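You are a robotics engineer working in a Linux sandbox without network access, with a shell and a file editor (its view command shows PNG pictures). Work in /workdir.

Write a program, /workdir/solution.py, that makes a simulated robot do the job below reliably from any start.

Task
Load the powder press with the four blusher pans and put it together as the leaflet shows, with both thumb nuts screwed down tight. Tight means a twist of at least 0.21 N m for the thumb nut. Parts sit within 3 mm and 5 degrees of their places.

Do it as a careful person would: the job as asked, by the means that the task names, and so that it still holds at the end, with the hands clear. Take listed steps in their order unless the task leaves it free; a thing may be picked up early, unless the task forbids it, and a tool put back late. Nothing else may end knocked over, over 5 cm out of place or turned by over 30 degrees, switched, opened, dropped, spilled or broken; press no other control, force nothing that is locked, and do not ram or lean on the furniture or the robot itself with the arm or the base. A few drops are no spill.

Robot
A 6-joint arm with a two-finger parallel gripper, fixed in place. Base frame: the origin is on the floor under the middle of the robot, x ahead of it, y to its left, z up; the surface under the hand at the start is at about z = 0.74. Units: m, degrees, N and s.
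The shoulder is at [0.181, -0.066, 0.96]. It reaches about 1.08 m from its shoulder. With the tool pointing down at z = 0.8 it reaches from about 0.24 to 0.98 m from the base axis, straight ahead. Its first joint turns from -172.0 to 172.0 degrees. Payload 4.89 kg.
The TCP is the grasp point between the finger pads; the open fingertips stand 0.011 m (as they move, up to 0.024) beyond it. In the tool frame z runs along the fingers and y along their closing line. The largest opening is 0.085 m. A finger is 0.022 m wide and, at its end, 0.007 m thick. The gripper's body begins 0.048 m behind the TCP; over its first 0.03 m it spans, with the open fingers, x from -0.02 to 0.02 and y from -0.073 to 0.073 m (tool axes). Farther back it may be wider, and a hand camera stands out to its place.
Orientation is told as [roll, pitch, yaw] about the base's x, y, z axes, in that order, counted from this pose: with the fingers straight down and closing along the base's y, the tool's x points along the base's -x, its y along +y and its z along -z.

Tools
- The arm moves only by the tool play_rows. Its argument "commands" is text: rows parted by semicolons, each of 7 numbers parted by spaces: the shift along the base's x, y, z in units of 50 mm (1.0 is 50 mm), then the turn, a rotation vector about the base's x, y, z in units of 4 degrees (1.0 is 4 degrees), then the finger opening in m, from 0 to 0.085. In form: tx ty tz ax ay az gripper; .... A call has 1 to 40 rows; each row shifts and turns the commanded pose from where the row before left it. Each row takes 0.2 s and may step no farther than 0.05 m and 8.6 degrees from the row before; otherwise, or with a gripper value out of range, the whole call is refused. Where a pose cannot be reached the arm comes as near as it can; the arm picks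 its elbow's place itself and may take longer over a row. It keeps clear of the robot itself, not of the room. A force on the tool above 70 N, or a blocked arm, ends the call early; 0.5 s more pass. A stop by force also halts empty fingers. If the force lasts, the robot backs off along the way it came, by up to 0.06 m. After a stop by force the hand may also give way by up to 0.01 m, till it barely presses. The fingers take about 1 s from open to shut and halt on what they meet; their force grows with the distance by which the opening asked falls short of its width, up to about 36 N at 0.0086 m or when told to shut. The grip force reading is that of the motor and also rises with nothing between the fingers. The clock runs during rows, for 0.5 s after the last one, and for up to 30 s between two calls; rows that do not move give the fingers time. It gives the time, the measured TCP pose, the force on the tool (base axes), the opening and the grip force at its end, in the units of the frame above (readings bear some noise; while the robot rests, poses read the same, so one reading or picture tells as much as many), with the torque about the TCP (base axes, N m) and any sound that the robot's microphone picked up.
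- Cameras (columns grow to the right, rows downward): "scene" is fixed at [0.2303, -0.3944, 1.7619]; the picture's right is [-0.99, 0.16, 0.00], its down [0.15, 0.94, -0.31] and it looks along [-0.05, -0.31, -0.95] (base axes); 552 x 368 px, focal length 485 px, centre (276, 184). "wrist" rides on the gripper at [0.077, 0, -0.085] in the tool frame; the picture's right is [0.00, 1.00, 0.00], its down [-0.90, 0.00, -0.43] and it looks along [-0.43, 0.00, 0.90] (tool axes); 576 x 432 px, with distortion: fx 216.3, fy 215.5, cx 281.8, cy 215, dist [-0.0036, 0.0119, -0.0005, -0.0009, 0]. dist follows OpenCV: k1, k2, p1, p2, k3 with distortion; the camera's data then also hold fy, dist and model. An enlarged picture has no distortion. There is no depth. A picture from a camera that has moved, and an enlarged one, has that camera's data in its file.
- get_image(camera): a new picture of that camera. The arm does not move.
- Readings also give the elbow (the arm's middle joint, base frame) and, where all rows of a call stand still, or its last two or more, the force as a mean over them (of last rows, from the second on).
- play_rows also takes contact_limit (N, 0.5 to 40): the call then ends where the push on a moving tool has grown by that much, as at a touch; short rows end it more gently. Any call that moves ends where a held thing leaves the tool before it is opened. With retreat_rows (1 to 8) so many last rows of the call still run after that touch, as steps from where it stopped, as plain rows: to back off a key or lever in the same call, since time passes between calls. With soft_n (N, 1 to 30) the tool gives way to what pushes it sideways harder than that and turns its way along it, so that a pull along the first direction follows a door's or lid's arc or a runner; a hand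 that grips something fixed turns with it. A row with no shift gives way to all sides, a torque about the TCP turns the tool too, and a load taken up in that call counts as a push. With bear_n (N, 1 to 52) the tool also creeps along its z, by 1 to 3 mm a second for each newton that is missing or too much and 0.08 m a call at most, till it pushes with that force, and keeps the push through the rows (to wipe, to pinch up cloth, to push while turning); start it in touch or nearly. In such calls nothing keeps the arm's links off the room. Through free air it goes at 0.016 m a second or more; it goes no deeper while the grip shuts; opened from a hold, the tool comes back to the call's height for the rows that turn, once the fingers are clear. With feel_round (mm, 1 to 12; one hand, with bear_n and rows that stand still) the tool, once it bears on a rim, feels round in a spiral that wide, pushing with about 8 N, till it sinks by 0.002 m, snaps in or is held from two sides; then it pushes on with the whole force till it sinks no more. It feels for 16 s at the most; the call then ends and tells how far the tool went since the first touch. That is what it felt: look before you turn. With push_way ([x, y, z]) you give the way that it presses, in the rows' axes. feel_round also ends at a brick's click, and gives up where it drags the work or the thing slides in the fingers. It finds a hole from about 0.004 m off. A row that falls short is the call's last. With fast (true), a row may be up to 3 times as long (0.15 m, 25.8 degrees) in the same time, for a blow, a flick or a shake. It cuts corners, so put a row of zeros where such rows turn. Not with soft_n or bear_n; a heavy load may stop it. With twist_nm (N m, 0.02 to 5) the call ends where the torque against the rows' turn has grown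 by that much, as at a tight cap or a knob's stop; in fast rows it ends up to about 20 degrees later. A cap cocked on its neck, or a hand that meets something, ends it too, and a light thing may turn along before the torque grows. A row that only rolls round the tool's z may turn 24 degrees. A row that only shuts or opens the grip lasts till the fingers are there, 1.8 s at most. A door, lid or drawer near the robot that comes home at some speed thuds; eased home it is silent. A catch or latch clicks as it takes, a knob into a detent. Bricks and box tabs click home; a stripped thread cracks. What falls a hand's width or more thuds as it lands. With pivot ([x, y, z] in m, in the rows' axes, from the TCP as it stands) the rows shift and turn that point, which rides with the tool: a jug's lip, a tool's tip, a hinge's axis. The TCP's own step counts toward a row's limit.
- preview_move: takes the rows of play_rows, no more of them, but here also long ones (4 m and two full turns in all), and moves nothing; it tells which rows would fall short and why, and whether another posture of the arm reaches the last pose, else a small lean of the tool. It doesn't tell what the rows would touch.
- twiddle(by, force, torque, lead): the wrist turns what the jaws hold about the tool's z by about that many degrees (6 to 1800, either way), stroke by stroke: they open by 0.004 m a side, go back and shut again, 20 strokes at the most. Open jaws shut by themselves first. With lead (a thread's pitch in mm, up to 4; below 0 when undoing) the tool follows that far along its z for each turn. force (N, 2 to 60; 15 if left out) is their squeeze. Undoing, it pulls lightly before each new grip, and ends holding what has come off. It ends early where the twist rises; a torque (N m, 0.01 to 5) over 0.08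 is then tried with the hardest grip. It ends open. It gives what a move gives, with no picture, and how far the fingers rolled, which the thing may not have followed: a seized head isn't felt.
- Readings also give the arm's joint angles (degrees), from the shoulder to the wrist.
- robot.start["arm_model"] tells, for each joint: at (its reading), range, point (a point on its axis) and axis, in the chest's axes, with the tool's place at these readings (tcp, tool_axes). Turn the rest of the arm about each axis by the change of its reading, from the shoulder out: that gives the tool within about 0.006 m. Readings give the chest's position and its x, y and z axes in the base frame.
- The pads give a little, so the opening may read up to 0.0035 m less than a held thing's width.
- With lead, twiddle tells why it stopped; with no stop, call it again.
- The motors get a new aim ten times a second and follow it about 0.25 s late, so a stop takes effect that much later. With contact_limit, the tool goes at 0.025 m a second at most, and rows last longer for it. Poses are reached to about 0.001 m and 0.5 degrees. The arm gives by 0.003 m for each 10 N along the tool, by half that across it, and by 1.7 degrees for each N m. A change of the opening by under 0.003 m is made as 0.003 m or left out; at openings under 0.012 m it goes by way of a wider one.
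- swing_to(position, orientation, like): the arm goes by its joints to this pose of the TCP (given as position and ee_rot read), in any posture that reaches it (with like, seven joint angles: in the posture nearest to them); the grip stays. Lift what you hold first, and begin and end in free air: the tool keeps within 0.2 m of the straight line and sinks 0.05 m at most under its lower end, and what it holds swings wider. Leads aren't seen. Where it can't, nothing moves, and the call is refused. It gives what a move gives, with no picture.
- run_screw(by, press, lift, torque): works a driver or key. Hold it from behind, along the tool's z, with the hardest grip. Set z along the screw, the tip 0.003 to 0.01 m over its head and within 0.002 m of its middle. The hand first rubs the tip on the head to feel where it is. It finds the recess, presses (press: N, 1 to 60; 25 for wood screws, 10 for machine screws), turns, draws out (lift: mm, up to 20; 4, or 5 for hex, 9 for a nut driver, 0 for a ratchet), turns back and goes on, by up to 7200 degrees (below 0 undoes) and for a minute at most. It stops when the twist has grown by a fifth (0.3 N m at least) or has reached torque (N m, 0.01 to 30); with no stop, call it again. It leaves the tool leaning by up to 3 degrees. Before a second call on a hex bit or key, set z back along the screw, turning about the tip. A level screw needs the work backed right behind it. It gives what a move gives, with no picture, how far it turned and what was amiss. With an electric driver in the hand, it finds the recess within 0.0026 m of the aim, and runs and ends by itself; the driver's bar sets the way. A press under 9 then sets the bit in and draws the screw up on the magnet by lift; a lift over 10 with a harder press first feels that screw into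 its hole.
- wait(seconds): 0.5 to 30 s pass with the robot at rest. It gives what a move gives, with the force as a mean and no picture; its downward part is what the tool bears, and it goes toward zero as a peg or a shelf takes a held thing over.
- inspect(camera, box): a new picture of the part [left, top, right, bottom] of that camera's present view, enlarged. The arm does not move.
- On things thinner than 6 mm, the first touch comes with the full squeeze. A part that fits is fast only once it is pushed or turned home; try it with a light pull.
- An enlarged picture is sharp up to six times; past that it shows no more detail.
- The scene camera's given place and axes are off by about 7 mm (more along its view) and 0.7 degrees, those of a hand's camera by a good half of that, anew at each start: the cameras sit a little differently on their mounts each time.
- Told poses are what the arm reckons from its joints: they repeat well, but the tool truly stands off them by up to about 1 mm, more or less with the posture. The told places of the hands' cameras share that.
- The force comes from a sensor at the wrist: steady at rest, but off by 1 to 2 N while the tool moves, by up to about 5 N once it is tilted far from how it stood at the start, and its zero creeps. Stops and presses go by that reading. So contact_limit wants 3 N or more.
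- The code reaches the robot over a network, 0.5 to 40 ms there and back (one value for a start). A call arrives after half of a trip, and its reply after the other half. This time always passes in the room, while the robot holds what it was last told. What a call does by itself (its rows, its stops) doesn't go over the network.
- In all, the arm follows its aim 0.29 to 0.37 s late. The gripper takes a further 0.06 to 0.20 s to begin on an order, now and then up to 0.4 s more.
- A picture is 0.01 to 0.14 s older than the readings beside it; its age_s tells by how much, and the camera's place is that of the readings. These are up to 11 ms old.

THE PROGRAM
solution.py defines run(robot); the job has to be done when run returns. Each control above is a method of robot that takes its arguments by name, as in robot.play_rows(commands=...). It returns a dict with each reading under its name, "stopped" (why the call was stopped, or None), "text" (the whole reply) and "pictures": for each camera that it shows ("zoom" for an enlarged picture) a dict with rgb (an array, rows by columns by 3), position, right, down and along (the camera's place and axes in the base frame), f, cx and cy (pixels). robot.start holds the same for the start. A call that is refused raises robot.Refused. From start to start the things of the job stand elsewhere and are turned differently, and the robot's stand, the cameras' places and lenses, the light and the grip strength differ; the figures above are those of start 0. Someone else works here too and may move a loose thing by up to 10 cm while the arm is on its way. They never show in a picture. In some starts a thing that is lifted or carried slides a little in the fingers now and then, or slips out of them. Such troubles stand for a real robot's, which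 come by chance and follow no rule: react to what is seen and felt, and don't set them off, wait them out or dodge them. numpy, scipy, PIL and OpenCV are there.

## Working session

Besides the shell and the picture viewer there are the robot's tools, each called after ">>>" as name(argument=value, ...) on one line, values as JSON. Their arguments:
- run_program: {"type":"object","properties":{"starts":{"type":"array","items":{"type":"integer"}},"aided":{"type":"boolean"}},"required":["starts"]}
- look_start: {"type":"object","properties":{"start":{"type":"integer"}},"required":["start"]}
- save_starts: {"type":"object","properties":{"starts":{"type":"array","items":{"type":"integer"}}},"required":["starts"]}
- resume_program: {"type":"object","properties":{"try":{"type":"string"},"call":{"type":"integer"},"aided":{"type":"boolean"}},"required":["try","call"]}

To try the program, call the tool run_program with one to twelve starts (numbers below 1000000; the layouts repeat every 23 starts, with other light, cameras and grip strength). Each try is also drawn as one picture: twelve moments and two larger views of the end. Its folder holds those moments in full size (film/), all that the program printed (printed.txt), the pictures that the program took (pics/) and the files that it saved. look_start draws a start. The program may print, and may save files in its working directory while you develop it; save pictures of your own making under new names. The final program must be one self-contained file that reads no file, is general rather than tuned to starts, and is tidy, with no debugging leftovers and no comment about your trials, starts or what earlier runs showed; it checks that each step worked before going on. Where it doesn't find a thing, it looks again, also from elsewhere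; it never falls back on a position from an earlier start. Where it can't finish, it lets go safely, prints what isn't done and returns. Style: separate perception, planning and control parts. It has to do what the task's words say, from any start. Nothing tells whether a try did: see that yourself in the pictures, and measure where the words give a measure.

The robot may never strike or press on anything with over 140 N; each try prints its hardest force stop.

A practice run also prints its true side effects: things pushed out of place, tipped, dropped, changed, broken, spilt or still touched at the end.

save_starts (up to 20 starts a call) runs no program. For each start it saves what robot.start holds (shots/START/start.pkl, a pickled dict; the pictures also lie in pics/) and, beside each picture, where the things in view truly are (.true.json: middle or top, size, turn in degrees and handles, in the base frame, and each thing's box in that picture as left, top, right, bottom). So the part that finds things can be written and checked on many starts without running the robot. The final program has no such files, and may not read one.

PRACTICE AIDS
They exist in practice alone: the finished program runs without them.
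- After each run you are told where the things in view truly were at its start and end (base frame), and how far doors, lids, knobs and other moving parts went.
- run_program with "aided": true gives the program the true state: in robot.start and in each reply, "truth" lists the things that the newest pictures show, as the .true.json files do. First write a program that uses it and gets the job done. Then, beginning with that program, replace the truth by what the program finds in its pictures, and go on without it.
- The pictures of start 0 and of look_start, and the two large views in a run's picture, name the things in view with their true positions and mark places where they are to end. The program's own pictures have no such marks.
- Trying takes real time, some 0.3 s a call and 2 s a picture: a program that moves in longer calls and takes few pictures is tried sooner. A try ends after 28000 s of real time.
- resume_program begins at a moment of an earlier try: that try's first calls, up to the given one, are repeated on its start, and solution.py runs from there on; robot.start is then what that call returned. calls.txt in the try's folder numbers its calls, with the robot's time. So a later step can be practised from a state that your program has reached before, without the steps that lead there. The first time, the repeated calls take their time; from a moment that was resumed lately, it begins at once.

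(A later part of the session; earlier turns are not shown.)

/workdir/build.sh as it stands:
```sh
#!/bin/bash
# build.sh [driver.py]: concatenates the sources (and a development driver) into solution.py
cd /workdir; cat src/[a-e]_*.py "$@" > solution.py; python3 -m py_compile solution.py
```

>>> resume_program(try="041_start303", call=121)

```text
start 303: the program ran to its end; ended at 155 s after 0 calls; force stops 0; side effects: press base is still touched; picture: runs/048_start303/film.png
truly, at the start (base frame, m): press base middle [0.19, -0.646, 0.788], turned -101.0 degrees; nest plate middle [0.405, -0.807, 0.761], turned 180.0 degrees; guide plate middle [-0.045, -0.807, 0.765], turned 180.0 degrees; pressure bar middle [0.18, -0.842, 0.765], turned 180.0 degrees; blusher pan middle [0.48, -0.732, 0.764], turned -180.0 degrees; punch middle [-0.067, -0.54, 0.755], turned -81.0 degrees; blusher pan middle [0.428, -0.732, 0.764], turned 180.0 degrees; punch middle [-0.135, -0.569, 0.752], turned -179.0 degrees; blusher pan middle [0.376, -0.732, 0.764], turned 180.0 degrees; punch middle [0.087, -0.731, 0.764], turned 20.0 degrees; blusher pan middle [0.324, -0.732, 0.764], turned 180.0 degrees; punch middle [0.085, -0.679, 0.764], turned -36.0 degrees; stop sleeve middle [0.409, -0.541, 0.75], turned 114.0 degrees; thick washer middle [0.388, -0.657, 0.763], turned 180.0 degrees; stop sleeve middle [-0.139, -0.717, 0.759], turned -46.0 degrees; thick washer middle [-0.028, -0.657, 0.763], turned 180.0 degrees
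truly, at the end (base frame, m): press base middle [0.171, -0.542, 0.78], turned 180.0 degrees; nest plate middle [0.346, -0.691, 0.758], turned 176.0 degrees; guide plate middle [-0.045, -0.807, 0.765], turned 180.0 degrees; pressure bar middle [0.18, -0.842, 0.765], turned 180.0 degrees; blusher pan middle [0.48, -0.732, 0.764], turned 180.0 degrees; punch middle [-0.067, -0.54, 0.755], turned -81.0 degrees; blusher pan middle [0.428, -0.732, 0.764], turned 180.0 degrees; punch middle [-0.135, -0.569, 0.752], turned -179.0 degrees; blusher pan middle [0.376, -0.732, 0.764], turned 180.0 degrees; punch middle [-0.012, -0.766, 0.764], turned 31.0 degrees; blusher pan middle [0.324, -0.732, 0.764], turned 180.0 degrees; punch middle [0.085, -0.679, 0.764], turned -36.0 degrees; stop sleeve middle [0.409, -0.541, 0.75], turned 114.0 degrees; thick washer middle [0.397, -0.659, 0.766], turned 168.0 degrees; stop sleeve middle [-0.139, -0.717, 0.759], turned -46.0 degrees; thick washer middle [-0.028, -0.657, 0.763], turned 180.0 degrees
t: 154.8
position: [0.2389, -0.5992, 0.778]
ee_rot: [0.0, -0.3, -0.1]
contact_force: [-0.3, 0.0, 0.4]
torque: [0.0, -0.04, 0.0]
width: 0.0449
grip_force: 0.1
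joint angles: [-85.9, 35.1, 0.0, 102.2, 137.3, 89.7, -85.8]
elbow: [0.085, -0.2429, 1.308]
joints allow a turn about the tool's z of: [260.0, -90.0]
chest position: [0.0, -0.0001, 0.9601]
chest axes: [[1.0, 0.0, 0.0], [0.0, 1.0, 0.0], [0.0, 0.0, 1.0]]
stopped in row 4: the force on the tool changed by as much as was asked; the commanded pose now lies on the row's line, as far along as the tool got
```

```bash
cd /workdir && ./build.sh && for d in runs/041_* runs/043_*; do cmp $d/solution.py solution.py || echo DIFF $d; done; grep -c "^def run" solution.py; grep -n "^import\|^from" solution.py; tail -12 solution.py
```

```text
1
6:import contextlib
7:import itertools
8:from dataclasses import dataclass, replace
10:import cv2
11:import numpy as np
12:from scipy.optimize import least_squares
13:from scipy.spatial.transform import Rotation


def run(robot):
    job = Job(robot)
    try:
        job.do()
        print('The press is put together and both thumb nuts are tight.')
    except (Trouble, robot.Refused) as trouble:
        left = [kind.name for kind, _ in job.scene.to_do] or ['the last check of the thumb nuts']
        print('Stopped: %s. Not done: %s.' % (trouble, ', '.join(left)))
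    with contextlib.suppress(robot.Refused):
        job.leave()
```

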